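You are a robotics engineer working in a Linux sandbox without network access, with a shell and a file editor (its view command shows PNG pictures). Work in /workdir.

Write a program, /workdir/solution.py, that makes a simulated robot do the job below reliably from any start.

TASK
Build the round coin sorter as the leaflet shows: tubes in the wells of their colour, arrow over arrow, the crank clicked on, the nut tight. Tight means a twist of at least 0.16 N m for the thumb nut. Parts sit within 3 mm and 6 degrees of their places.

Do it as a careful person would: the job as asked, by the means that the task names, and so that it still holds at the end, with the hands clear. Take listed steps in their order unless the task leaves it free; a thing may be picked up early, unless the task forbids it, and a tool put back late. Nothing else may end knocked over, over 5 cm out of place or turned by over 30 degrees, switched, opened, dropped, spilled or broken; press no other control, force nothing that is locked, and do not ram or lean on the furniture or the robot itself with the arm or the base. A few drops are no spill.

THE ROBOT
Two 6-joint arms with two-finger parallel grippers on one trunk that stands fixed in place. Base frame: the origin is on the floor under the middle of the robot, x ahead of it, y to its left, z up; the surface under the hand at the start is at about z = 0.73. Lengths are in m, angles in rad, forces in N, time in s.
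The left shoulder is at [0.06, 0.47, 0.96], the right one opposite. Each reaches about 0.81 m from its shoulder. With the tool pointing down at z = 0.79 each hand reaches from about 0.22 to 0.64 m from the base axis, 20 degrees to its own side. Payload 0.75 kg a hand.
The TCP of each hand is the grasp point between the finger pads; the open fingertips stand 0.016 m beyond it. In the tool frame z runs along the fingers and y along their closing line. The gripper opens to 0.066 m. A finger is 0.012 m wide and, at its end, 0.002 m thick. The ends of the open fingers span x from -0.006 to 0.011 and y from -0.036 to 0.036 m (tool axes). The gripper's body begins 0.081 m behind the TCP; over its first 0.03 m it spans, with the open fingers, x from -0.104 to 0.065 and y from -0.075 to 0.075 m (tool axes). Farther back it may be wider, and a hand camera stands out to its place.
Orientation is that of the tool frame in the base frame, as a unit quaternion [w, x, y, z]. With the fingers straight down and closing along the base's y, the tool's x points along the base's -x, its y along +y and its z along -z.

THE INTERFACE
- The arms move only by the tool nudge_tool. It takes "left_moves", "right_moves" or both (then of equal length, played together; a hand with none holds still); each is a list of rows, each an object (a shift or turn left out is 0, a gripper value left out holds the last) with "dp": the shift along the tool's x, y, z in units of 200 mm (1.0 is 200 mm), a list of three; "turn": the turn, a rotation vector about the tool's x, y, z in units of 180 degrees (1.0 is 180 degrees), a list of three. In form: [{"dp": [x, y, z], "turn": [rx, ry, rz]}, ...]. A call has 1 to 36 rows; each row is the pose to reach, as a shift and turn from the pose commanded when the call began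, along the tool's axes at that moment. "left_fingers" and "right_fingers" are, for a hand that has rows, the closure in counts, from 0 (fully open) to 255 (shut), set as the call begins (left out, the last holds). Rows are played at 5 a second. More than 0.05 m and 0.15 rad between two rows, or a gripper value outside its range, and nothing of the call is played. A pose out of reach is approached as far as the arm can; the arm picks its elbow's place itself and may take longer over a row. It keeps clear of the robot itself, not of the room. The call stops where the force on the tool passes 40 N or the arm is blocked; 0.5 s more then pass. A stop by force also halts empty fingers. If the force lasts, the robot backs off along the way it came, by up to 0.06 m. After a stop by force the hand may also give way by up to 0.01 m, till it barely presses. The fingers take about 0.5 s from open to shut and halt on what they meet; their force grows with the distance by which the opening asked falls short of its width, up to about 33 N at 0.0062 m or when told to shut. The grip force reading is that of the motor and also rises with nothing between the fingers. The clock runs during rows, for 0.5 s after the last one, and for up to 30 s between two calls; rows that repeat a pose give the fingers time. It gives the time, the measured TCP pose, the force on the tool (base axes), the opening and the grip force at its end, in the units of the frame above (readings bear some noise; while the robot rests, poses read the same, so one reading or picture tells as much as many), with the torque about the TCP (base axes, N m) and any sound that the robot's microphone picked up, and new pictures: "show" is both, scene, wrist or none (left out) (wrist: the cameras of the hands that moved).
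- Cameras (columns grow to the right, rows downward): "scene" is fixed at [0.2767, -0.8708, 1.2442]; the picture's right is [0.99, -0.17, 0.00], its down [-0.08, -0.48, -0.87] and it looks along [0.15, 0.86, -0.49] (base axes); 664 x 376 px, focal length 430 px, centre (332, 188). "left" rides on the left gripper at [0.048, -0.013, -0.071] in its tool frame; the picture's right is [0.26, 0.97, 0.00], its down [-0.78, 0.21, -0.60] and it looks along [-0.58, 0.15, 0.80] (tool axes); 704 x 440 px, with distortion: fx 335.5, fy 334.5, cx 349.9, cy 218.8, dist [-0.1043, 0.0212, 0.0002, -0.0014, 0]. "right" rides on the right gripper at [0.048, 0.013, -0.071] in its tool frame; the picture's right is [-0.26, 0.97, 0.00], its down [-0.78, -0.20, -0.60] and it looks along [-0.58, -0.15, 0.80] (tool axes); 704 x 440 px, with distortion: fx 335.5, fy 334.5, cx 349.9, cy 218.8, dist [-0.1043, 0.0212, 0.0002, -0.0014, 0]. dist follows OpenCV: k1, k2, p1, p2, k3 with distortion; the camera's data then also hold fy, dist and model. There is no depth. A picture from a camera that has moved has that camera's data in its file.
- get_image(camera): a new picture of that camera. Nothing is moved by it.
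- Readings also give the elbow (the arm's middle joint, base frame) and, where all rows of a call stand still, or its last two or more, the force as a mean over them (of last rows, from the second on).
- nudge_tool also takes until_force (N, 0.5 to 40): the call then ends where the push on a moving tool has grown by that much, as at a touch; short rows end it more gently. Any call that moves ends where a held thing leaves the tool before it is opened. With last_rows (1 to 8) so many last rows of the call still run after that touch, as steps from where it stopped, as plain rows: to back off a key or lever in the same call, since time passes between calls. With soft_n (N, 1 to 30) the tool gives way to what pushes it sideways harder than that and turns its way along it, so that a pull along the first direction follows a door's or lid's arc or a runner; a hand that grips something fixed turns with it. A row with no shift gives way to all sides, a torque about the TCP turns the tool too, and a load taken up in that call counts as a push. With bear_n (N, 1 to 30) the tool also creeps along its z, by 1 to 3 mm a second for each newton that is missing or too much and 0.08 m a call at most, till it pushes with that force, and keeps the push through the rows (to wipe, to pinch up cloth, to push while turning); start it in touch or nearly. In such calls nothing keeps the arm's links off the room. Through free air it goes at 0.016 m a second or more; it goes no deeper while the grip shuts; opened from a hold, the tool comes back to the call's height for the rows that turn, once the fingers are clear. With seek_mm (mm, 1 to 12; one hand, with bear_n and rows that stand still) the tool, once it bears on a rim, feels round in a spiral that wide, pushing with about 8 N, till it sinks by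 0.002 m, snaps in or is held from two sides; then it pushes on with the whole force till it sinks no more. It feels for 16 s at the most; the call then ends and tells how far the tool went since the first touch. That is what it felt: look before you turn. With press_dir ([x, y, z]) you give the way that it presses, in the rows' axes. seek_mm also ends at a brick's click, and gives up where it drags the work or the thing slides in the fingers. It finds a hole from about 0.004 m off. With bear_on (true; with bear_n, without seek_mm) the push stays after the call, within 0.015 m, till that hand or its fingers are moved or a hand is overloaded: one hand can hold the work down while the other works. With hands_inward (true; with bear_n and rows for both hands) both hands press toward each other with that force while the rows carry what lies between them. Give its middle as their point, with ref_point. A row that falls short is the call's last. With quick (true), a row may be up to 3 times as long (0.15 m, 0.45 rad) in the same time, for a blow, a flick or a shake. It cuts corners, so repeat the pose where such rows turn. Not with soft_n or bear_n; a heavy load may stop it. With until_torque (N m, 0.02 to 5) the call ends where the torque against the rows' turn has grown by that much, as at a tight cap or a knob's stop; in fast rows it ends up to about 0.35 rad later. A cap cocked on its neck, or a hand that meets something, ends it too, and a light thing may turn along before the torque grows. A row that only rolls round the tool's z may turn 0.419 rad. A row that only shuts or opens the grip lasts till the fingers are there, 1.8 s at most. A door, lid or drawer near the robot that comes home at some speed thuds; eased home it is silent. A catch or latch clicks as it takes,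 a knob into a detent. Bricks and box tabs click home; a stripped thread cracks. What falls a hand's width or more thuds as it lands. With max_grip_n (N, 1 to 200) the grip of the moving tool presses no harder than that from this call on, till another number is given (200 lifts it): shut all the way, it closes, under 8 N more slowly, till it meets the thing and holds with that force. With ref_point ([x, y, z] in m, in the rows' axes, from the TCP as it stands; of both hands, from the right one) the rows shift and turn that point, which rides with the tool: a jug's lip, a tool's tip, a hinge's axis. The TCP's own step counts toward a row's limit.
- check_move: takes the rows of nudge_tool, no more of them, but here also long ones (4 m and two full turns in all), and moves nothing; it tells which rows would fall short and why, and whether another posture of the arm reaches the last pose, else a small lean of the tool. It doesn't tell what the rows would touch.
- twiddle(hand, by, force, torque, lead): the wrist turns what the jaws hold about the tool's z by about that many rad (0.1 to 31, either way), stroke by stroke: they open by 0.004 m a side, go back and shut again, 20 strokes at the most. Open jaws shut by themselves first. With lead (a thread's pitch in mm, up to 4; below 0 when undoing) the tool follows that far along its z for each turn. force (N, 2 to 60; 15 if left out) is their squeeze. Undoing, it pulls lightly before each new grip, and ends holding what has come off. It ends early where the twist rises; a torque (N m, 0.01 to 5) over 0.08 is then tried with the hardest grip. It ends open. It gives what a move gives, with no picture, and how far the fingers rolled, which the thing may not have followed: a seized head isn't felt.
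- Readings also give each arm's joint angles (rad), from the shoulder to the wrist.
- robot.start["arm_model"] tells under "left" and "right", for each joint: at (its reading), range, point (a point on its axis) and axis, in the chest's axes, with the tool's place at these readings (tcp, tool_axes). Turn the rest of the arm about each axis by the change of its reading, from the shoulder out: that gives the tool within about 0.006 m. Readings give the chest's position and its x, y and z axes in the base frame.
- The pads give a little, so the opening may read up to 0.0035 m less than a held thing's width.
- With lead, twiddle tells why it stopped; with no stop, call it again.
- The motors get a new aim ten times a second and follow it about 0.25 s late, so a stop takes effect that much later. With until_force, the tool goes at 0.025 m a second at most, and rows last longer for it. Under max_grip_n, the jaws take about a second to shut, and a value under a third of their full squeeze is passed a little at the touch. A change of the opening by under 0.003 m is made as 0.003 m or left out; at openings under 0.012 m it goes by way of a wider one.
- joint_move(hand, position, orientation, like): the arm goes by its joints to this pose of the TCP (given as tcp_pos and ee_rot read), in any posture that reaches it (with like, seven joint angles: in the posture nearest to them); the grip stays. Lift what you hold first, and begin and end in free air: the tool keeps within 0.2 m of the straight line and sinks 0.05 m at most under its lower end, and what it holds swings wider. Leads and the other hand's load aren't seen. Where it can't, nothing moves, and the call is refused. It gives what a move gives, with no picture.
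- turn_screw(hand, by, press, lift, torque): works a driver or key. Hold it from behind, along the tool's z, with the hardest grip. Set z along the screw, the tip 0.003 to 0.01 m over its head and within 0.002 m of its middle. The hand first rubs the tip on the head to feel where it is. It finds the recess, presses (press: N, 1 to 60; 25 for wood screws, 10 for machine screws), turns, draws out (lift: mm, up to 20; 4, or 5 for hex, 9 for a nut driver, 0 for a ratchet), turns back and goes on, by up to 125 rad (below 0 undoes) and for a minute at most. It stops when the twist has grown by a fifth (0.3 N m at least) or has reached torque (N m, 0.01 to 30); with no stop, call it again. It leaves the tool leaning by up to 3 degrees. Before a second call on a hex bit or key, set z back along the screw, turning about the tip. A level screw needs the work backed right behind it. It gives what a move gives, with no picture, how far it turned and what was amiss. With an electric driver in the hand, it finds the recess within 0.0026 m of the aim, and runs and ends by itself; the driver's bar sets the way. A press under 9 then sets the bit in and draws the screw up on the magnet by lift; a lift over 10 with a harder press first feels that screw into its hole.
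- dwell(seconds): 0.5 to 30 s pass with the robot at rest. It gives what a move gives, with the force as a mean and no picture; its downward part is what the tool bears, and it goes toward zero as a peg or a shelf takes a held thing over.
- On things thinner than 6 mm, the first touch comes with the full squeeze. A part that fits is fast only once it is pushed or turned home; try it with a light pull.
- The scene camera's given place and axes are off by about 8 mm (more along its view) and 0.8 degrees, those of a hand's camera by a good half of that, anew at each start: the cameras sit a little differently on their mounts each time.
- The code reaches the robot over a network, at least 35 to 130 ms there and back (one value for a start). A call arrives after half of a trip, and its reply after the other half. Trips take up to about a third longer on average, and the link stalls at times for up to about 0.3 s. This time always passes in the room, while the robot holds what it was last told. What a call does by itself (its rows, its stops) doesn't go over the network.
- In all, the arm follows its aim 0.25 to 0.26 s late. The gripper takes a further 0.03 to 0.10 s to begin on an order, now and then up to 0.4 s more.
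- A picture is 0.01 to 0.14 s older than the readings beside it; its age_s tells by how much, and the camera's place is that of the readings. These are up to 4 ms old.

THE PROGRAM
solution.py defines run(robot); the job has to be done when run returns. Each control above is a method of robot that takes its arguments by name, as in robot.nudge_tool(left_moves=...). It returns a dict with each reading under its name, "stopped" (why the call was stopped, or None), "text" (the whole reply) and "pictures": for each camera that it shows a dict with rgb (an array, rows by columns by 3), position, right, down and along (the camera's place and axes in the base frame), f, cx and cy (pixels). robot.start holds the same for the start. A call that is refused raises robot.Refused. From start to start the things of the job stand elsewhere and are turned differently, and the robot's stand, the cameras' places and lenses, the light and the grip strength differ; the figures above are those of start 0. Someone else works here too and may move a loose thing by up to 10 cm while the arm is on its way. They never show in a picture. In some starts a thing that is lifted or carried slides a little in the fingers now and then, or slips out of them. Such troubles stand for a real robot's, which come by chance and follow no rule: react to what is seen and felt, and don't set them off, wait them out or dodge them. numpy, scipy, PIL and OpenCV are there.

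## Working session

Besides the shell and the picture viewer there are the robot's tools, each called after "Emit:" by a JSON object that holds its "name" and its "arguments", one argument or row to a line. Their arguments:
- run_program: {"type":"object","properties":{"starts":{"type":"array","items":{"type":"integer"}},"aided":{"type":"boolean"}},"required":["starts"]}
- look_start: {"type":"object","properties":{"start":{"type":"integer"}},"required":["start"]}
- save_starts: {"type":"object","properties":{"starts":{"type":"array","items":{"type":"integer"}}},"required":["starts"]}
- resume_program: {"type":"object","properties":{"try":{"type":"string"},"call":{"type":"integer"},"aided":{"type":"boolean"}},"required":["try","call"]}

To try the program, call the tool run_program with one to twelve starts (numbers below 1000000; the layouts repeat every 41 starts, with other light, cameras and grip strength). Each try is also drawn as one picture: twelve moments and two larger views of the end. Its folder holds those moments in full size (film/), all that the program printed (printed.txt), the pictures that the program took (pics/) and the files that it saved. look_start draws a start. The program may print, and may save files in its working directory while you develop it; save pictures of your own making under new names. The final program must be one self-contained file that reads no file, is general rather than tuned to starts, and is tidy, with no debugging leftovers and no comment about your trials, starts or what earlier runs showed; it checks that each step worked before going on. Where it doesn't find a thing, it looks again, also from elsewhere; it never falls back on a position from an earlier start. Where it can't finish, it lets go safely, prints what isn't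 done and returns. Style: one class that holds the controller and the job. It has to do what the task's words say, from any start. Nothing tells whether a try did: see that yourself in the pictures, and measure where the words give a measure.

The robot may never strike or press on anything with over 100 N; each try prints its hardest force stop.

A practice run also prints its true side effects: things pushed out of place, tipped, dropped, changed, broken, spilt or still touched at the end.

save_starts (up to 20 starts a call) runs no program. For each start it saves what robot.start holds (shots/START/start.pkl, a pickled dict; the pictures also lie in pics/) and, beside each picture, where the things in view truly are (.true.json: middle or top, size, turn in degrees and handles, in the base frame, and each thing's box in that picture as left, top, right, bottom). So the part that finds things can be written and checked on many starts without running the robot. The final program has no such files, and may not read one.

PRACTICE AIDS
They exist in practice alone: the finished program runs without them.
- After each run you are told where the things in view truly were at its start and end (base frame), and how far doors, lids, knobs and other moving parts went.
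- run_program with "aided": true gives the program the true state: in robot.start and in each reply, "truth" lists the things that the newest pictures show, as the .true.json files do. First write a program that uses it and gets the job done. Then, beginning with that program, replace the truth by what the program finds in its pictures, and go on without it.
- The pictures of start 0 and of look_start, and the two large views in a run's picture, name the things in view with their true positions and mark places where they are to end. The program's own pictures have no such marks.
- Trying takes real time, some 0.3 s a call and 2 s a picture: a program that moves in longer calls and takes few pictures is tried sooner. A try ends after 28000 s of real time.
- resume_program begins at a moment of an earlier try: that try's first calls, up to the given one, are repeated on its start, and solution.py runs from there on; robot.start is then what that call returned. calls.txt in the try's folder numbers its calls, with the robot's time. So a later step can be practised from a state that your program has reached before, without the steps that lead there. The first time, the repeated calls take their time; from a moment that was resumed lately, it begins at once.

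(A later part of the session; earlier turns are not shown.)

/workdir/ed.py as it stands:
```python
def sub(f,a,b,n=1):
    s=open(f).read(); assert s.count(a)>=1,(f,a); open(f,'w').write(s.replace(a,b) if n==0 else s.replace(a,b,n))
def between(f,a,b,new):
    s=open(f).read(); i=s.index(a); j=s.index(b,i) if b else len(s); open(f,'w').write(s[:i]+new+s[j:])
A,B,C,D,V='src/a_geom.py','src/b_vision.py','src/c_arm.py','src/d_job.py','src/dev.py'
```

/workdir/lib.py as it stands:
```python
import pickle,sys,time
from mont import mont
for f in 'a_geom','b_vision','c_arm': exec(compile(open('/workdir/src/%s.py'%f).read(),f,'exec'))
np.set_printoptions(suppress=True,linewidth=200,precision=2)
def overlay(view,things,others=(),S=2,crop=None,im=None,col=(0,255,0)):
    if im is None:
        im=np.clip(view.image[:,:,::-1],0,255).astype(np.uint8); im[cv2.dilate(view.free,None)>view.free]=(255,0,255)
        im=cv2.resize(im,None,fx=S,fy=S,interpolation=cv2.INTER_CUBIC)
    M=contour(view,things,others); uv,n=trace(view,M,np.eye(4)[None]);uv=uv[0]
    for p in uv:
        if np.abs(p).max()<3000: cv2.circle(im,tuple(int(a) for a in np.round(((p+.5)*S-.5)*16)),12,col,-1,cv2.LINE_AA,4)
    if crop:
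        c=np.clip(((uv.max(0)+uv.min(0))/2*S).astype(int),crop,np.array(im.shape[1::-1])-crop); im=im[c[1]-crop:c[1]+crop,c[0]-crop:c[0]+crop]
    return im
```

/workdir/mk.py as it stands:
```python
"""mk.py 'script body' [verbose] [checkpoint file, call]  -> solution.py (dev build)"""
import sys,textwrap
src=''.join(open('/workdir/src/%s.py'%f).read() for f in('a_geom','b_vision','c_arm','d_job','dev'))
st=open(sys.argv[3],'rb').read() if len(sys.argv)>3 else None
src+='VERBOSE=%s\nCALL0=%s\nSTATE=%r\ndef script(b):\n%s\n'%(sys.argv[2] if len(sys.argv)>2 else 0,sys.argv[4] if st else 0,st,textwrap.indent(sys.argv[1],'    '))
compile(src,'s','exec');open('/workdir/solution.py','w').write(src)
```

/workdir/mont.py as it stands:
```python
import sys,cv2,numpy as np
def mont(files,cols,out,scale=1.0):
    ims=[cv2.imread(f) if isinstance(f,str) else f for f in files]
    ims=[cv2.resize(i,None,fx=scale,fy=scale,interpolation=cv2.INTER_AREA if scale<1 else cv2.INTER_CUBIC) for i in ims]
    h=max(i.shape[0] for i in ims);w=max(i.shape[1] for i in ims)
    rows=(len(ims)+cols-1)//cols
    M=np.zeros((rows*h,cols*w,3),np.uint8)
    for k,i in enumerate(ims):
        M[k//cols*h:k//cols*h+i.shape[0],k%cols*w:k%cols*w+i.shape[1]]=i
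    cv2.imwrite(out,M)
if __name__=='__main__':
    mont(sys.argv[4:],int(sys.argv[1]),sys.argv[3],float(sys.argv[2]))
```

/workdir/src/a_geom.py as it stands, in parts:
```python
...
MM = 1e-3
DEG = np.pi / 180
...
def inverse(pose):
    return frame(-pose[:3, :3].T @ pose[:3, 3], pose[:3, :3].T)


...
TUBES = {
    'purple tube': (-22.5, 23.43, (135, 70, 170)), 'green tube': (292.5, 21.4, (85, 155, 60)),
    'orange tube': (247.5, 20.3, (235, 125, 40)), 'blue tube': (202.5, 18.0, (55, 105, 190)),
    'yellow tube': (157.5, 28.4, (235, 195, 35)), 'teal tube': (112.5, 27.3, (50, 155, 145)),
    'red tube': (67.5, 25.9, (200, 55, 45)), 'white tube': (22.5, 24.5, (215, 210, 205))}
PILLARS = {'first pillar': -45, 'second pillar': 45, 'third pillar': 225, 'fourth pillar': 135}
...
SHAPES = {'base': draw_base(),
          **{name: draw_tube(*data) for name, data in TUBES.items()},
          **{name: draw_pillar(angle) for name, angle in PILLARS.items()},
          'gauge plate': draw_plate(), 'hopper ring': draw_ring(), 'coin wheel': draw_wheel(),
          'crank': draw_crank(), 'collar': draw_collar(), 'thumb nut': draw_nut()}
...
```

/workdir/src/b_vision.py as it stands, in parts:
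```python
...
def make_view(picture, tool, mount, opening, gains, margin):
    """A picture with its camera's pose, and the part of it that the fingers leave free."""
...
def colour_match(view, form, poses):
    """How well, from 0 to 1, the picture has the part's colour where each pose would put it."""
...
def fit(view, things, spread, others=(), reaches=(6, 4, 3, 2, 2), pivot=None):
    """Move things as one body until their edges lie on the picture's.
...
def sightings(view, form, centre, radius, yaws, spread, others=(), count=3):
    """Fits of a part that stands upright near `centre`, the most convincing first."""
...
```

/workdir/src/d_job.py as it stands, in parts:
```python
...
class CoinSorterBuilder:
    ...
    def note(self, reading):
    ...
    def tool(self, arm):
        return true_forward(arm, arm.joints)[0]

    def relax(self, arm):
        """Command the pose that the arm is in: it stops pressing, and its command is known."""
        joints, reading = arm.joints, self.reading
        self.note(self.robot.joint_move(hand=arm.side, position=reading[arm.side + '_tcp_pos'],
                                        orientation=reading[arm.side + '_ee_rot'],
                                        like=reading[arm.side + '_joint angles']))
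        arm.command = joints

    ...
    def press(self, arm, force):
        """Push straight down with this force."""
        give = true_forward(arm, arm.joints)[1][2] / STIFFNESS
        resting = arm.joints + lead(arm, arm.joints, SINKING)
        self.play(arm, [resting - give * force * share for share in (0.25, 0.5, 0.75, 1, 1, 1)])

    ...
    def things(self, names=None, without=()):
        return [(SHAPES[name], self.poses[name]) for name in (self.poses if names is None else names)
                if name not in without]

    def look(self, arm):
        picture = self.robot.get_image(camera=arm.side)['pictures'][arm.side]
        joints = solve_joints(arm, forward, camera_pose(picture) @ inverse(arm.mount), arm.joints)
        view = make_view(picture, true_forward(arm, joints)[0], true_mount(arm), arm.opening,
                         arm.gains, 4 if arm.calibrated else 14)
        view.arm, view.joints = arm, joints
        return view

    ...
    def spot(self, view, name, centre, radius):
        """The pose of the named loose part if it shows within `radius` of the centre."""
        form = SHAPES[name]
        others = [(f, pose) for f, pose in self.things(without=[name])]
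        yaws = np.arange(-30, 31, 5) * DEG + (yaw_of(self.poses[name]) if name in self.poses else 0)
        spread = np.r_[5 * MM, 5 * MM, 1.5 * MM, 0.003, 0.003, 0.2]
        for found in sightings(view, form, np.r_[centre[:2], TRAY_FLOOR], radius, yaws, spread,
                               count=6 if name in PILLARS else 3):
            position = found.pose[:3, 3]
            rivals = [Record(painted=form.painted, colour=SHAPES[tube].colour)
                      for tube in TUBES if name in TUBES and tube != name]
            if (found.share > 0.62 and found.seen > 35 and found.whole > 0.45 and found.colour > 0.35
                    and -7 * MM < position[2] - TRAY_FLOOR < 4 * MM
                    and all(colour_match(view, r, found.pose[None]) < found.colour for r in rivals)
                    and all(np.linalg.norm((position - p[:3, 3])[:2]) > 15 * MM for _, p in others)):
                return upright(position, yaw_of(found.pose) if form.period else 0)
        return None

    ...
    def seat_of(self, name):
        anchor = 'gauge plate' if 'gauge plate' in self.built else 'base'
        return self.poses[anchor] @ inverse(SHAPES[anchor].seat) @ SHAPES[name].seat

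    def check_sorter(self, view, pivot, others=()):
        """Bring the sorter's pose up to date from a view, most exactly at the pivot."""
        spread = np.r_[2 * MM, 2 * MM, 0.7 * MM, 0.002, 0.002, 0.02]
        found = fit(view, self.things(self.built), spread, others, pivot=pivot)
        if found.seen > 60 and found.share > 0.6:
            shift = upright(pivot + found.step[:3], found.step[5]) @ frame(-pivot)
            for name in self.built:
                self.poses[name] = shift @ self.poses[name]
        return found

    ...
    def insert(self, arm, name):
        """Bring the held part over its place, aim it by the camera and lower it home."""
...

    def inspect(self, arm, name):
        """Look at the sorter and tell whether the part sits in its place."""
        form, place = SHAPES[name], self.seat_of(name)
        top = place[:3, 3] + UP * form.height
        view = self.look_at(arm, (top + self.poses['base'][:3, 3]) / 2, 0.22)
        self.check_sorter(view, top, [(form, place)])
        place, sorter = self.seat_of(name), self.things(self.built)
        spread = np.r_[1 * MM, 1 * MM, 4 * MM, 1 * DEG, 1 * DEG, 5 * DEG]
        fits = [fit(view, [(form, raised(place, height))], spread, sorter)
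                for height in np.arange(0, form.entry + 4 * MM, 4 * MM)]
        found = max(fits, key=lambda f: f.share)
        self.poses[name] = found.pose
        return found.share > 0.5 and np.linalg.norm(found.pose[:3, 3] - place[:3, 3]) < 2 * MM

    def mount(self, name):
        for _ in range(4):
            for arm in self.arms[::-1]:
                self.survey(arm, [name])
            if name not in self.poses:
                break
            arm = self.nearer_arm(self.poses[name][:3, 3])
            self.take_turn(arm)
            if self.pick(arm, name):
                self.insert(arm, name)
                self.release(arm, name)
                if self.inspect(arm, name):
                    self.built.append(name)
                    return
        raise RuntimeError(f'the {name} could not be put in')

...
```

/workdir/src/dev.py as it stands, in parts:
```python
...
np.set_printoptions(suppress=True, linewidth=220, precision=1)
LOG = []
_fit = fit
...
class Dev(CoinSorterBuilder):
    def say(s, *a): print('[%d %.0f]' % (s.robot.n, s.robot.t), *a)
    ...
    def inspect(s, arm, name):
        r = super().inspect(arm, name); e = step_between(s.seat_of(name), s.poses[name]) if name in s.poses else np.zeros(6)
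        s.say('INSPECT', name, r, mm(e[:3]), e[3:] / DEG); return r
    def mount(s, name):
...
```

View /workdir/runs/010_start0/film.png

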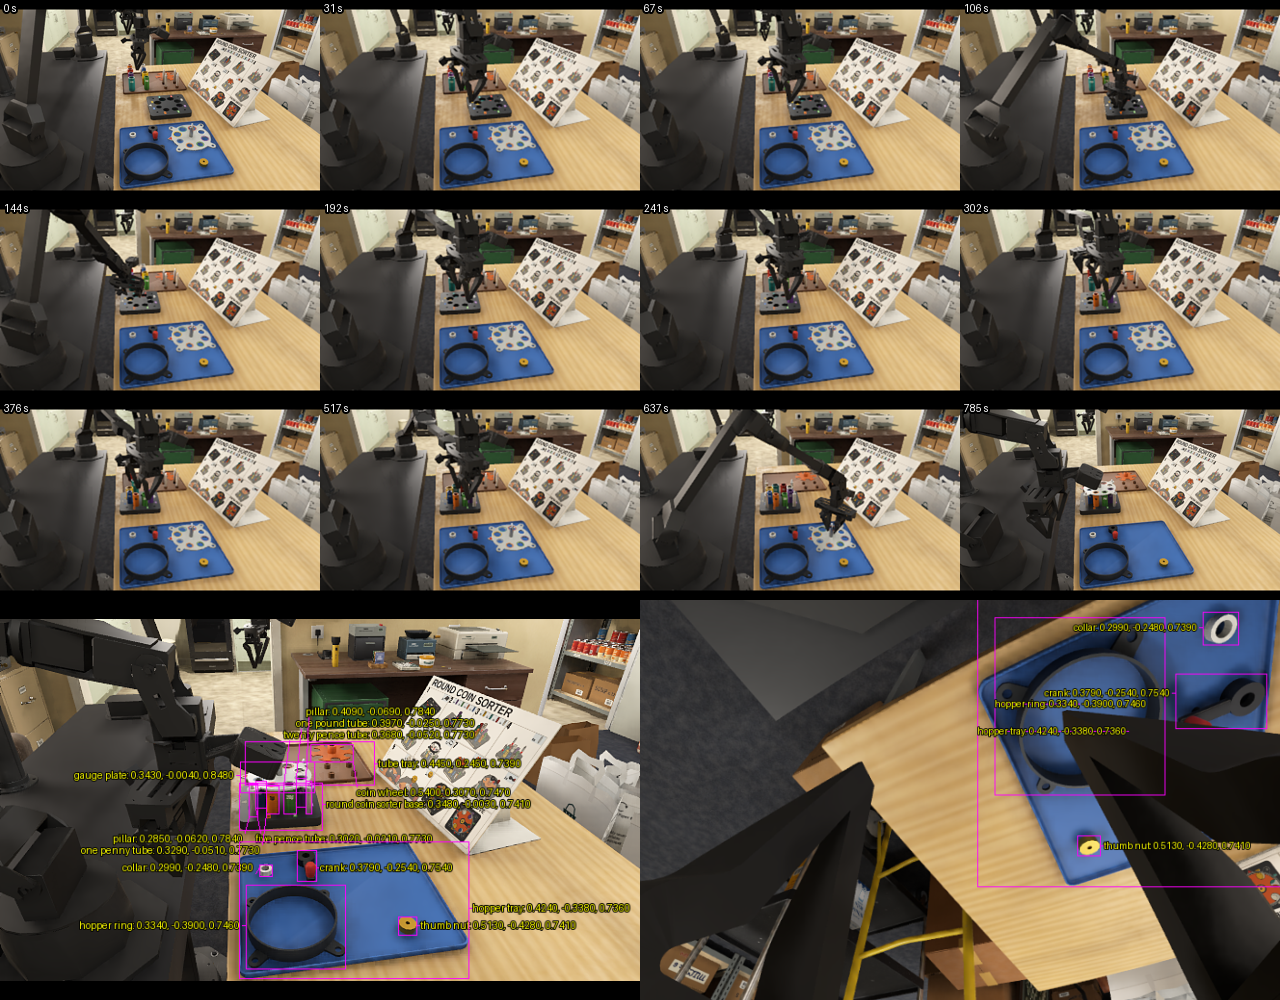

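```bash
cd /workdir && cat >> lib.py <<'E'
import glob,json,os
def load(run):
    d=glob.glob('/workdir/runs/%s*'%run)[0]; L=pickle.load(open(d+'/log.pkl','rb'))
    ck=pickle.load(open(d+'/ck_end.pkl','rb')); arms={a.side:a for a in ck['arms']}
    return d,L,arms
def getview(d,e,arms):
    f=[x for x in sorted(glob.glob(d+'/pics/*_%s.png'%e['side']))]
    f=e.get('file') or f[e['k']]
    j=json.load(open(f[:-4]+'.json')); j['rgb']=cv2.imread(f)[:,:,::-1]; 
    return make_view(j,e['tool'],inverse(e['tool'])@e['camera'],e['opening'],e['gains'],4)
E
ls runs/010_start0/pics | head -20; ls runs/010_start0/pics | wc -l; cat runs/010_start0/pics/$(ls runs/010_start0/pics | grep json | tail -1); python3 -c "
from lib import *
d,L,arms=load('010')
print([(e['n'],e['side'][0]) for e in L])"
```

```text
285_left.json
285_left.png
288_left.json
288_left.png
302_left.json
302_left.png
322_left.json
322_left.png
324_left.json
324_left.png
334_left.json
334_left.png
351_left.json
351_left.png
353_left.json
353_left.png
362_left.json
362_left.png
374_left.json
374_left.png
90
{"position": [0.1624, -0.4538, 1.0327], "right": [0.4085, 0.9124, -0.0232], "down": [0.712, -0.3026, 0.6337], "along": [0.5712, -0.2754, -0.7733], "f": 335.5, "cx": 349.9, "cy": 218.8, "fy": 334.5, "dist": [-0.1043, 0.0212, 0.0002, -0.0014, 0], "model": "radial", "age_s": 0.044}[(251, 'l'), (264, 'l'), (283, 'l'), (285, 'l'), (294, 'l'), (310, 'l'), (312, 'l'), (321, 'l'), (332, 'l'), (334, 'l'), (340, 'l'), (347, 'l'), (360, 'l'), (362, 'l'), (370, 'l'), (378, 'l'), (381, 'r'), (388, 'r'), (397, 'r'), (399, 'r'), (402, 'l'), (404, 'l'), (406, 'l'), (408, 'l'), (410, 'l'), (412, 'l'), (414, 'l'), (416, 'l'), (418, 'l'), (420, 'l'), (422, 'l'), (424, 'l'), (427, 'r'), (429, 'r'), (431, 'r'), (433, 'r'), (435, 'r'),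 (437, 'r'), (439, 'r'), (441, 'r'), (443, 'r'), (445, 'r'), (447, 'r'), (449, 'r')]
```

```bash
cd /workdir && python3 - <<'E'
s=open('lib.py').read(); s=s[:s.index('def load(run)')]+'''def load(run):
    d=glob.glob('/workdir/runs/%s*'%run)[0]; L=pickle.load(open(d+'/log.pkl','rb'))
    F=sorted(glob.glob(d+'/pics/*.json'),key=lambda f:int(os.path.basename(f).split('_')[0])); F=[(f,json.load(open(f))) for f in F if 'true' not in f]
    k=len(F)-1
    for e in L[::-1]:
        while not F[k][0].endswith(e['side']+'.json'): k-=1
        e['file'],e['json']=F[k][0][:-5]+'.png',F[k][1]; k-=1
    return {e['n']:e for e in L}
def getview(e):
    j=dict(e['json']); j['rgb']=cv2.imread(e['file'])[:,:,::-1]
    return make_view(j,e['tool'],inverse(e['tool'])@e['camera'],e['opening'],e['gains'],4)
def th(e,names): return [(SHAPES[n],e['poses'][n]) for n in names]
def mm(v): return np.round(np.asarray(v)*1000,1)
def fs(f): return 'n%d s%.2f d%s r%s' % (f.seen, f.share, mm(f.step[:3]), f.step[3:] / DEG)
'''
open('lib.py','w').write(s)
E
python3 - <<'E'
from lib import *
L=load('010'); e=L[397]; v=getview(e); print(e['file'])
pl=(SHAPES['gauge plate'],e['poses']['base']@SHAPES['gauge plate'].seat)
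im=overlay(v,th(e,e['built']),[pl]); im=overlay(v,[pl],th(e,e['built']),im=im,col=(0,0,255))
print(fs(fit(v,[pl]+th(e,e['built']),np.r_[2*MM,2*MM,.7*MM,.002,.002,.02])))
print(fs(fit(v,[pl],np.r_[2*MM,2*MM,4*MM,.02,.02,.02],th(e,e['built']))))
cv2.imwrite('v/m.png',im)
E
```

```text
/workdir/runs/010_start0/pics/442_right.png
n1081 s0.79 d[ 0.5 -1.  -0.2] r[ 0.12  0.2  -0.14]
n829 s0.91 d[ 0.5 -1.  -0.2] r[ 0.04  0.06 -0.16]
```

View /workdir/v/m.png

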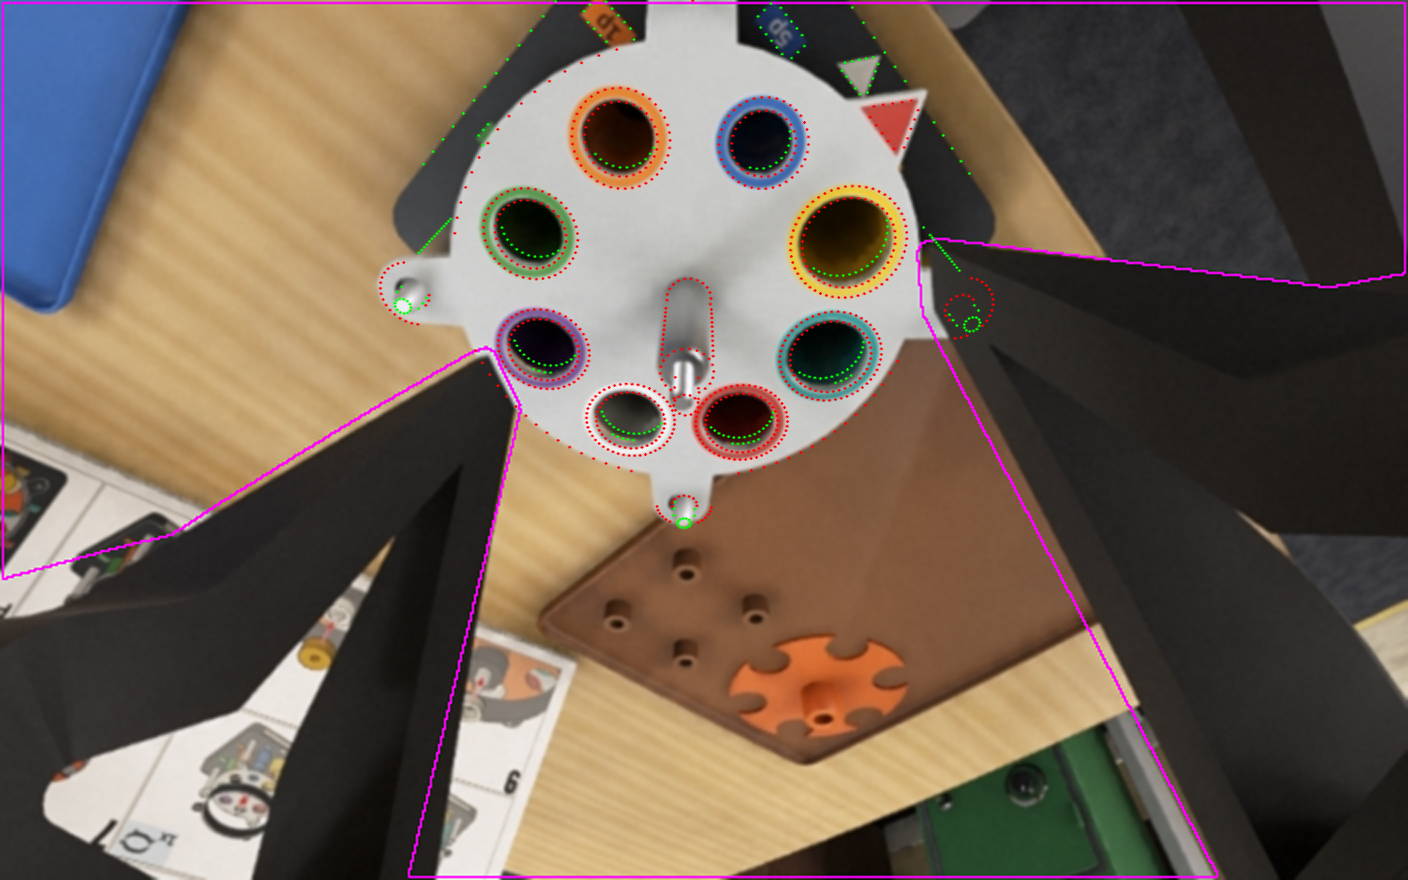

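```bash
cd /workdir && python3 - <<'E'
from ed import *
sub(D,'''        found = fit(view, self.things(self.built), spread, others, pivot=pivot)''','''        covered = TUBES if len(self.built) > len(TUBES) + len(PILLARS) else ()
        found = fit(view, self.things(self.built, covered), spread, others, pivot=pivot)''')
sub(D,'''                self.insert(arm, name)
''','''                self.insert(arm, name)
                if name == 'crank':
                    self.click_on(arm)
                if name == 'thumb nut':
                    self.screw_on(arm)
''')
sub(D,'''    def inspect(self''','''    def click_on(self, arm):
        for force in (10, 18, 26):
            self.press(arm, force)
            print(self.reading['text'], list(self.reading), (self.tool(arm) @ arm.grip)[2, 3] - self.seat_of('crank')[2, 3])
            if 'click' in self.reading['text']:
                break

    def screw_on(self, arm):
        for _ in range(4):
            self.note(self.robot.twiddle(hand=arm.side, by=20, force=20, torque=0.25, lead=1))
            print(self.reading['text'], list(self.reading), (self.tool(arm) @ arm.grip)[2, 3] - self.seat_of('thumb nut')[2, 3])
            self.look(arm)
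            if self.reading['stopped']:
                break
        self.relax(arm)

    def inspect(self''')
sub(D,"    def mount(self, name):\n        for _ in range(4):","    def mount(self, name):\n        for _ in range(1):")
sub(V,"        s.say('INSPECT', name, r, mm(e[:3]), e[3:] / DEG); return r","        s.say('INSPECT', name, r, mm(e[:3]), e[3:] / DEG); return r or LENIENT")
sub(V,"LOG = []","LOG = []; LENIENT = True")
E
python3 mk.py "for n in PARTS[12:]: b.mount(n)" 2 runs/010_start0/ck_gauge_plate.pkl 378
```

```text
(no output)
```

Emit:
{"name": "resume_program", "arguments": {
  "try": "010_start0",
  "call": 378
}}

```text
start 0: the program ran to its end; ended at 663 s after 21 calls; force stops 0; side effects: none; picture: runs/011_start0/film.png
truly, at the start (base frame, m): round coin sorter base middle [0.474, -0.06, 0.741], turned -90.0 degrees; five pence tube middle [0.4, 0.278, 0.771], turned -90.0 degrees; one penny tube middle [0.32, 0.344, 0.771], turned -90.0 degrees; twenty pence tube middle [0.4, 0.146, 0.771], turned -90.0 degrees; one pound tube middle [0.32, 0.212, 0.771], turned -90.0 degrees; ten pence tube middle [0.4, 0.344, 0.771], turned -90.0 degrees; two pence tube middle [0.32, 0.278, 0.771], turned -90.0 degrees; fifty pence tube middle [0.32, 0.146, 0.771], turned -90.0 degrees; two pound tube middle [0.4, 0.212, 0.771], turned -90.0 degrees; pillar middle [0.505, 0.2, 0.78], turned -90.0 degrees; pillar middle [0.57, 0.2, 0.78], turned -90.0 degrees; pillar middle [0.505, 0.14, 0.78], turned -90.0 degrees; pillar middle [0.57, 0.14, 0.78], turned -90.0 degrees; gauge plate middle [0.508, -0.288, 0.766], turned -90.0 degrees; hopper ring middle [0.334, -0.39, 0.746], turned -90.0 degrees; coin wheel middle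 [0.54, 0.307, 0.747], turned -90.0 degrees
truly, at the end (base frame, m): round coin sorter base middle [0.348, -0.003, 0.741], turned -93.0 degrees; five pence tube middle [0.302, -0.021, 0.773], turned -93.0 degrees; one penny tube middle [0.329, -0.051, 0.773], turned -93.0 degrees; twenty pence tube middle [0.368, -0.052, 0.773], turned -92.0 degrees; one pound tube middle [0.397, -0.025, 0.773], turned -89.0 degrees; ten pence tube middle [0.399, 0.015, 0.773], turned -91.0 degrees; two pence tube middle [0.373, 0.044, 0.773], turned -97.0 degrees; fifty pence tube middle [0.334, 0.045, 0.773], turned -94.0 degrees; two pound tube middle [0.304, 0.019, 0.773], turned -94.0 degrees; pillar middle [0.409, -0.068, 0.784], turned -95.0 degrees; pillar middle [0.285, -0.062, 0.784], turned -91.0 degrees; pillar middle [0.291, 0.062, 0.784], turned -91.0 degrees; gauge plate middle [0.343, -0.003, 0.848], turned -93.0 degrees; hopper ring middle [0.334, -0.39, 0.746], turned -90.0 degrees; coin wheel middle [0.54, 0.307, 0.747], turned -90.0 degrees; collar middle [0.299, -0.248, 0.739], turned -90.0 degrees
q [  0 -39  -5   0  43   0] miss [ 0.2  4.9  1.4  3.5 -6.6 -2.9] xyz [-0.3  0.6 -2.8] F [5.4, 2.3, -8.7]
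[386 645]       mv r 16 dq [ 636  101 -513   -3  414  684] miss [ 0.6 -2.7  6.   5.8 -2.3  2.1] xyz [-1.7  0.1 -0.3] F [2.6, 2.6, 4.3]
[387 645]   grip n425 s0.88 d[ 0.1 -0.2  0.3] r[ 0.1  0.2 -0.1]
[387 645]   sorter n84 s0.38 d[ 0.1 -0.7 -0.2] r[ 0.  -0.   0.2]
[388 646]       mv r 1 dq [ -1   5   9  -5 -18   0] miss [ 1.1  3.1 -3.5  3.4  3.2 -0.5] xyz [-1.1  0.7 -0.7] F [1.6, 1.8, 3.8]
[389 647]       mv settle 2 [-1.5  0.7 -1.2] [-0.1  0.4  0.1] off [  0.  -12.3   2.7  -7.8  -8.9   3.6] [-2.7, -4.6, 2.1]
[390 648]       mv settle 2 [ 0.1 -0.4 -3.6] [-0.3 -0.1  0.2] off [ -1.  -13.1  -6.8  -2.6   2.3   4.5] [3.5, 6.3, 2.8]
[390 648]    settle 2 [ 0.1 -0.4 -3.6] [-0.3 -0.1  0.2]
[391 650]       mv lower 3 [ 0.3 -1.4  7.4] [-0.7 -0.1  0.2] off [ -1.3 -10.1  -1.4   0.9  -5.7   3.1] [0.2, -0.8, 2.6]
[392 651]       mv lower 3 [ 0.8 -0.3  1.6] [-0.6 -0.1  0.2] off [ -0.8 -14.1   6.8  -0.6  -8.5   5.3] [3.2, 3.3, 3.5]
[393 652]       mv lower 2 [ 0.9 -0.1  0.9] [-0.5 -0.2  0.2] off [ -1.5 -12.6   7.    0.8  -8.7   4.2] [2.9, 3.2, 4.3]
[393 652]    lower (0.006, 0.0025) [ 0.9 -0.1  0.9] [-0.5 -0.2  0.2] off [ -1.5 -12.6   7.    0.8  -8.7   4.2] [2.9, 3.2, 4.3] 0.0129
[395 655]       mv r 4 dq [  0 -30 -62   0  92  -1] miss [ 1.1 -3.1 12.9 -0.9 -8.5  0.7] xyz [-1.  -0.8 -2.1] F [-1.9, -1.1, -7.3]
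[396 657]       mv r 5 dq [  31 -210  179    8   30 -351] miss [-0.2  6.2 -8.2 -0.6  1.4 -1. ] xyz [ 1.   1.2 -0.7] F [11.3, 18.9, 1.5]
[397 657]   sorter n197 s0.56 d[ 0.1 -0.2 -0.2] r[0.1 0.  0. ]
[397 657] INSPECT gauge plate True [ 0.8 -0.1  0. ] [0.1 0.1 0. ]
[397 657] == checkpoint hopper ring
[397 657]   plan hopper ring right yaw 15 tilt 0 stretch 0.290 0.511
[398 663]       mv r 18 dq [-1007  -405  1231     0  -829  -238] miss [-3.3  4.3 -2.4 -1.1 -1.7  0. ] xyz [ 0.8 -1.1 -0.8] F [2.3, 0.8, 5.4]
[399 663]   spot hopper ring None 
Traceback (most recent call last):
  File "solution.py", line 1213, in run
    try: script(b)
         ~~~~~~^^^
  File "solution.py", line 1220, in script
    for n in PARTS[12:]: b.mount(n)
                         ~~~~~~~^^^
  File "solution.py", line 1206, in mount
    s.check(name); super().mount(name)
                   ~~~~~~~~~~~~~^^^^^^
  File "solution.py", line 1106, in mount
    raise RuntimeError(f'the {name} could not be put in')
RuntimeError: the hopper ring could not be put in
[399 663] == checkpoint end
real 39 s
```

```bash
cd /workdir && python3 - <<'E'
from lib import *
L=load('011'); e=L[399]; v=getview(e)
im=overlay(v,th(e,['hopper ring']),S=1)
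e2=L[387]; v2=getview(e2); pl=(SHAPES['gauge plate'],v2.tool@e2['grip'])
im2=overlay(v2,th(e2,[n for n in e2['built'] if n not in TUBES]),[pl],S=1); im2=overlay(v2,[pl],im=im2,col=(0,0,255),S=1)
for f in sightings(v,SHAPES['hopper ring'],np.r_[e['poses']['hopper ring'][:2,3],.734],.012,np.arange(-30,31,5)*DEG,np.r_[5*MM,5*MM,1.5*MM,.003,.003,.2]): print(fs(f),f.whole,f.colour)
mont([im,im2],2,'v/m.png',1.2)
E
```

```text
n130 s0.95 d[-2.4 -4.  -1.3] r[-0.14  0.08  4.46] 0.35135135135135137 0.9583955286958001
n130 s0.95 d[ 0.6  0.5 -1.3] r[-0.14  0.07 -0.54] 0.35135135135135137 0.9583903150401614
n130 s0.95 d[ 5.1  2.  -1.2] r[-0.14  0.07 -0.54] 0.35135135135135137 0.9583903150401614
```

View /workdir/v/m.png

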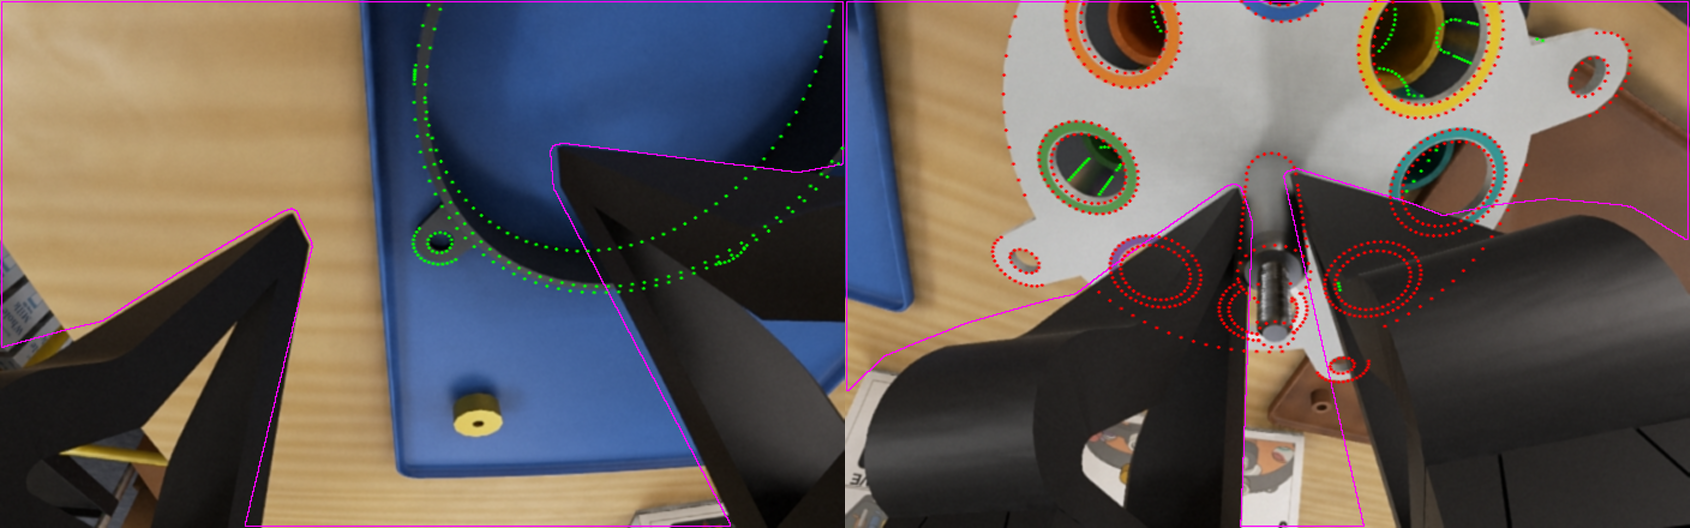

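```bash
cd /workdir && python3 - <<'E'
from ed import *
sub(D,'''        covered = TUBES if len(self.built) > len(TUBES) + len(PILLARS) else ()
        found = fit(view, self.things(self.built, covered), spread, others, pivot=pivot)''','''        covered = TUBES if len(self.built) > len(TUBES) + len(PILLARS) else ()
        found = fit(view, self.things(self.built, covered), spread, [*others, *self.things(covered)],
                    pivot=pivot)''')
sub(D,"found.seen > 35 and found.whole > 0.45 and","found.seen > 35 + 65 * (found.whole < 0.45) and")
E
python3 mk.py "for n in PARTS[13:]: b.mount(n)" 2 runs/011_start0/ck_hopper_ring.pkl 397
```

```text
(no output)
```

Emit:
{"name": "resume_program", "arguments": {
  "try": "011_start0",
  "call": 397
}}

```text
start 0: the program ran to its end; ended at 745 s after 51 calls; force stops 0; side effects: none; picture: runs/012_start0/film.png
truly, at the start (base frame, m): round coin sorter base middle [0.474, -0.06, 0.741], turned -90.0 degrees; five pence tube middle [0.4, 0.278, 0.771], turned -90.0 degrees; one penny tube middle [0.32, 0.344, 0.771], turned -90.0 degrees; twenty pence tube middle [0.4, 0.146, 0.771], turned -90.0 degrees; one pound tube middle [0.32, 0.212, 0.771], turned -90.0 degrees; ten pence tube middle [0.4, 0.344, 0.771], turned -90.0 degrees; two pence tube middle [0.32, 0.278, 0.771], turned -90.0 degrees; fifty pence tube middle [0.32, 0.146, 0.771], turned -90.0 degrees; two pound tube middle [0.4, 0.212, 0.771], turned -90.0 degrees; pillar middle [0.505, 0.2, 0.78], turned -90.0 degrees; pillar middle [0.57, 0.2, 0.78], turned -90.0 degrees; pillar middle [0.505, 0.14, 0.78], turned -90.0 degrees; pillar middle [0.57, 0.14, 0.78], turned -90.0 degrees; gauge plate middle [0.508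, -0.288, 0.766], turned -90.0 degrees; hopper ring middle [0.334, -0.39, 0.746], turned -90.0 degrees; coin wheel middle [0.54, 0.307, 0.747], turned -90.0 degrees
truly, at the end (base frame, m): round coin sorter base middle [0.348, -0.003, 0.741], turned -93.0 degrees; five pence tube middle [0.302, -0.021, 0.773], turned -93.0 degrees; one penny tube middle [0.329, -0.051, 0.773], turned -93.0 degrees; twenty pence tube middle [0.368, -0.052, 0.773], turned -92.0 degrees; one pound tube middle [0.397, -0.025, 0.773], turned -89.0 degrees; ten pence tube middle [0.399, 0.015, 0.773], turned -91.0 degrees; two pence tube middle [0.373, 0.044, 0.773], turned -97.0 degrees; fifty pence tube middle [0.334, 0.045, 0.773], turned -94.0 degrees; two pound tube middle [0.304, 0.019, 0.773], turned -94.0 degrees; pillar middle [0.41, -0.068, 0.784], turned -94.0 degrees; pillar middle [0.285, -0.063, 0.784], turned -88.0 degrees; pillar middle [0.416, 0.056, 0.784], turned -87.0 degrees; pillar middle [0.292, 0.062, 0.784], turned -91.0 degrees; gauge plate middle [0.342, -0.003, 0.848], turned -93.0 degrees; hopper ring middle [0.351, -0.003, 0.832], turned -93.0 degrees; coin wheel middle [0.351, -0.004, 0.833], turned -93.0 degrees
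3.1] [ 0.3  0.2 -0. ] off [  3.9 -15.   -2.8  -2.1  -2.2   3.7] [6.0, -7.5, 3.3]
[433 721]    settle 2 [-0.3 -0.2 -3.1] [ 0.3  0.2 -0. ]
[434 722]       mv lower 3 [-0.1 -0.4 38. ] [0.3 0.2 0. ] off [ 4.1 -7.8 -1.8 -2.3 -1.   3.7] [3.4, -4.9, 4.2]
[435 723]       mv lower 3 [ 0.  -1.  33.1] [ 0.2  0.2 -0. ] off [ 4.  -7.   0.4 -3.  -1.3  4.4] [2.9, -4.6, 5.0]
[436 725]       mv lower 3 [-0.2 -1.3 26.6] [ 0.3  0.2 -0.1] off [  3.2 -11.    6.2  -2.6  -5.8   4.7] [2.1, -3.2, 5.7]
[437 726]       mv lower 3 [-0.5 -0.3 19.2] [ 0.4  0.2 -0.1] off [ 3.1 -8.9 -2.5 -1.3 -0.4  4.5] [2.1, -0.9, 2.9]
[438 727]       mv lower 3 [-0.7 -0.6 15. ] [ 0.2  0.2 -0.1] off [ 3.  -5.3 -3.2 -2.1 -0.5  3.9] [2.3, -3.8, 5.1]
[439 728]       mv lower 3 [-0.5 -0.5  8.7] [ 0.4  0.2 -0.1] off [ 3.2 -9.1  3.  -1.7 -5.7  5.1] [1.3, -2.8, 4.9]
[440 730]       mv lower 3 [-0.7 -0.5  2.8] [ 0.4  0.2 -0. ] off [ 2.9 -8.5  2.2 -2.  -5.4  3.6] [2.3, -4.4, 5.9]
[441 731]       mv lower 2 [-0.4 -0.7  0.4] [ 0.4  0.2 -0.1] off [ 3.2 -9.7  5.8 -2.1 -7.9  4.3] [2.4, -3.9, 5.4]
[441 731]    lower (0.006, 0.0025) [-0.4 -0.7  0.4] [ 0.4  0.2 -0.1] off [ 3.2 -9.7  5.8 -2.1 -7.9  4.3] [2.4, -3.9, 5.4] 0.0266
[443 734]       mv l 4 dq [  0 -32 -58   0  90   0] miss [ 1.4  1.2 -4.1 -0.8 -0.1  3.2] xyz [-0.  -1.1  0.5] F [-1.6, 2.2, -7.5]
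[444 736]       mv l 5 dq [  32 -230  250    0  -27 -229] miss [-3.5 -2.4  2.2 -1.8 -0.5 -0.5] xyz [1.7 1.4 0.6] F [13.3, -19.0, 0.7]
[445 736]   sorter n556 s0.83 d[ 0.1 -0.2 -0.2] r[-0.2 -0.1  0.1]
[445 736] INSPECT coin wheel True [-0.3 -0.4  0.6] [-0.1  0.1 -0. ]
[445 736] == checkpoint crank
[446 741]       mv l 12 dq [-793 -825  884    2  -58  -32] miss [ 0.9 -1.1 -2.8 -2.2  2.1  0.6] xyz [0.3 0.1 1.2] F [11.5, -3.8, 1.5]
[446 741]   plan crank right yaw 50 tilt 0 stretch 0.401 0.563
[447 744]       mv r 11 dq [ 399  668 -168    4 -494 -211] miss [ 1.6  2.6 -3.2 -1.  -4.9 -3.1] xyz [ 1.2  1.5 -0.3] F [1.7, 2.3, 5.8]
[448 744]   spot crank None 
Traceback (most recent call last):
  File "solution.py", line 1214, in run
    try: script(b)
         ~~~~~~^^^
  File "solution.py", line 1221, in script
    for n in PARTS[13:]: b.mount(n)
                         ~~~~~~~^^^
  File "solution.py", line 1207, in mount
    s.check(name); super().mount(name)
                   ~~~~~~~~~~~~~^^^^^^
  File "solution.py", line 1107, in mount
    raise RuntimeError(f'the {name} could not be put in')
RuntimeError: the crank could not be put in
[448 744] == checkpoint end
real 90 s
```

```bash
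cd /workdir && grep -v ' mv [lr] ' runs/012_start0/printed.txt | cut -c1-170 | head -44; python3 - <<'E'
from lib import *
L=load('012'); print(list(L)); ims=[]
for n,e in L.items():
    v=getview(e)
    if e['held']:
        pl=(SHAPES[e['held']],v.tool@e['grip']); im=overlay(v,th(e,[n for n in e['built'] if n not in TUBES]),[pl],S=1); im=overlay(v,[pl],im=im,col=(0,0,255),S=1)
    else: im=overlay(v,th(e,[n for n in e['poses'] if n not in TUBES]),S=1)
    ims.append(im)
for f in sightings(v,SHAPES['crank'],np.r_[e['poses']['crank'][:2,3],.734],.012,np.arange(-30,31,5)*DEG,np.r_[5*MM,5*MM,1.5*MM,.003,.003,.2]): print(fs(f),f.whole,f.colour)
print(colour_match(v,SHAPES['crank'],e['poses']['crank'][None]))
mont(ims[1:],2,'v/m.png',1)
E
```

```text
[397 657] == checkpoint hopper ring
[397 657]   plan hopper ring right yaw 15 tilt 0 stretch 0.290 0.511
[399 663]   spot hopper ring [ 329.4 -388.5  733. ] y-0.5 l0.0 [-1.1  0.5 -0.4]
[399 663]   plan hopper ring right yaw 15 tilt 0 stretch 0.289 0.511
[400 665]    settle 0 [ 0.2 -0.4  0.4] [0.2 0.1 0.1]
[401 666]       mv lower 5 [0.1 0.5 0.6] [0.2 0.1 0. ] off [ 2.8 -4.1  5.  -5.9 -6.6  6.8] [3.7, -0.7, 4.5]
[401 666]    lower (0.015,) [0.1 0.5 0.6] [0.2 0.1 0. ] off [ 2.8 -4.1  5.  -5.9 -6.6  6.8] [3.7, -0.7, 4.5] 0.0152
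[401 666]    settle 0 [0.1 0.5 0.6] [0.2 0.1 0. ]
[402 668]   grasp hopper ring True 2.2 3.0
[405 676]   grip n28 s0.93 d[0.9 0.7 0.6] r[ 0.   0.1 -0.9]
[405 676]   sorter n321 s0.86 d[-0.2 -0.3 -0.5] r[-0.1  0.   0. ]
[407 678]       mv settle 2 [-0.1 -0.7 -0.8] [-0. -0.  0.] off [-2.8 -7.4 -3.8 -0.8 -1.3  6.6] [-3.2, -3.7, 2.4]
[408 680]       mv settle 2 [-0.3 -1.2 -2.3] [-0.2  0.1 -0.1] off [-2.3 -9.1 -7.5 -0.5  0.3  5. ] [-6.9, -9.2, 0.3]
[409 680]       mv settle 2 [ 0.4 -0.9 -2.1] [-0.2  0.1 -0.3] off [ -1.6 -10.4  -9.8   0.1   2.5  -0. ] [-9.4, -12.2, -0.5]
[410 682]       mv settle 2 [ 0.5 -0.7 -1.9] [-0.2 -0.  -0.3] off [ -1.7 -10.  -14.9   2.5   8.3  -5.6] [-7.5, -9.5, -1.0]
[411 683]       mv settle 2 [ 0.8 -0.6 -1.8] [-0.2  0.1 -0.3] off [ -0.8 -11.6 -16.    2.8  10.2  -9.1] [-8.2, -10.7, -1.4]
[412 684]       mv settle 2 [0.5 0.2 0.4] [-0.2  0.1  0. ] off [ -0.7 -11.3 -13.1   3.4   8.1  -7.4] [-8.8, -12.2, -1.7]
[412 684]    settle 6 [0.5 0.2 0.4] [-0.2  0.1  0. ]
[413 685]       mv lower 3 [-0.1 -0.2  9. ] [-0.4  0.3  0.4] off [-0.7 -7.9 -4.7  3.3 -4.8 -1.4] [-4.6, -4.8, 2.6]
[414 686]       mv lower 3 [0.9 1.5 4.4] [-0.1  0.1  0.5] off [-0.6 -8.  -0.7  2.2 -1.6  0.5] [0.7, 2.0, 4.2]
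[415 688]       mv lower 3 [0.8 1.  0.6] [-0.1  0.1  0.4] off [-0.2 -5.7 -2.8  2.3 -1.9  0.5] [1.6, 1.4, 4.3]
[415 688]    lower (0.006, 0.0025) [0.8 1.  0.6] [-0.1  0.1  0.4] off [-0.2 -5.7 -2.8  2.3 -1.9  0.5] [1.6, 1.4, 4.3] 0.0022
[419 694]   sorter n808 s0.85 d[-0.7  0.7  0.7] r[-0.1 -0.2 -0.4]
[419 694] INSPECT hopper ring True [ 0.1  0.4 -0.6] [ 0.  -0.1  0. ]
[419 694] == checkpoint coin wheel
[420 699]   plan coin wheel left yaw -40 tilt 0 stretch 0.509 0.561
[422 703]   spot coin wheel [539.5 308.  732.3] y-0.4 l0.0 [-1.5  1.3 -2. ]
[422 703]   plan coin wheel left yaw -40 tilt 0 stretch 0.507 0.561
[423 705]    settle 0 [-1.  -0.1 -2.4] [-0.1  0.1 -0.3]
[424 706]       mv lower 5 [-3.6  0.7 -1.8] [ 0.1  0.7 -0.2] off [ 2.6 -5.4 -5.1 -3.6 -2.2  4.3] [-0.7, 0.4, 4.4]
[424 706]    lower (0.015,) [-3.6  0.7 -1.8] [ 0.1  0.7 -0.2] off [ 2.6 -5.4 -5.1 -3.6 -2.2  4.3] [-0.7, 0.4, 4.4] 0.04
[425 708]       mv settle 2 [-3.5  0.9 -2.7] [ 0.1  0.8 -0.2] off [ 3.  -8.5 -8.  -5.3 -6.9  7.8] [-14.5, 4.0, 3.3]
[426 709]       mv settle 2 [-0.4  0.5 -1.4] [0.1 0.1 0.2] off [  3.1  -8.6 -10.1  -3.4  -1.4   2.8] [-4.5, 3.6, 3.8]
[426 709]    settle 2 [-0.4  0.5 -1.4] [0.1 0.1 0.2]
[427 710]   grasp coin wheel True 26.6 27.8
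[430 717]   grip n176 s0.86 d[ 0.  -0.   0.4] r[ 0.  0. -0.]
[430 717]   sorter n124 s0.74 d[ 0.4  0.  -0.2] r[-0.   0.  -0.1]
[432 720]       mv settle 2 [-0.5  1.2 -2. ] [ 0.3  0.2 -0. ] off [ 4.6 -7.6 -8.1 -1.9 -1.   4.3] [-5.9, 10.4, -0.1]
[433 721]       mv settle 2 [-0.3 -0.2 -3.1] [ 0.3  0.2 -0. ] off [  3.9 -15.   -2.8  -2.1  -2.2   3.7] [6.0, -7.5, 3.3]
[433 721]    settle 2 [-0.3 -0.2 -3.1] [ 0.3  0.2 -0. ]
[434 722]       mv lower 3 [-0.1 -0.4 38. ] [0.3 0.2 0. ] off [ 4.1 -7.8 -1.8 -2.3 -1.   3.7] [3.4, -4.9, 4.2]
[435 723]       mv lower 3 [ 0.  -1.  33.1] [ 0.2  0.2 -0. ] off [ 4.  -7.   0.4 -3.  -1.3  4.4] [2.9, -4.6, 5.0]
[436 725]       mv lower 3 [-0.2 -1.3 26.6] [ 0.3  0.2 -0.1] off [  3.2 -11.    6.2  -2.6  -5.8   4.7] [2.1, -3.2, 5.7]
[437 726]       mv lower 3 [-0.5 -0.3 19.2] [ 0.4  0.2 -0.1] off [ 3.1 -8.9 -2.5 -1.3 -0.4  4.5] [2.1, -0.9, 2.9]
[399, 405, 419, 422, 430, 445, 448]
[0.]
```

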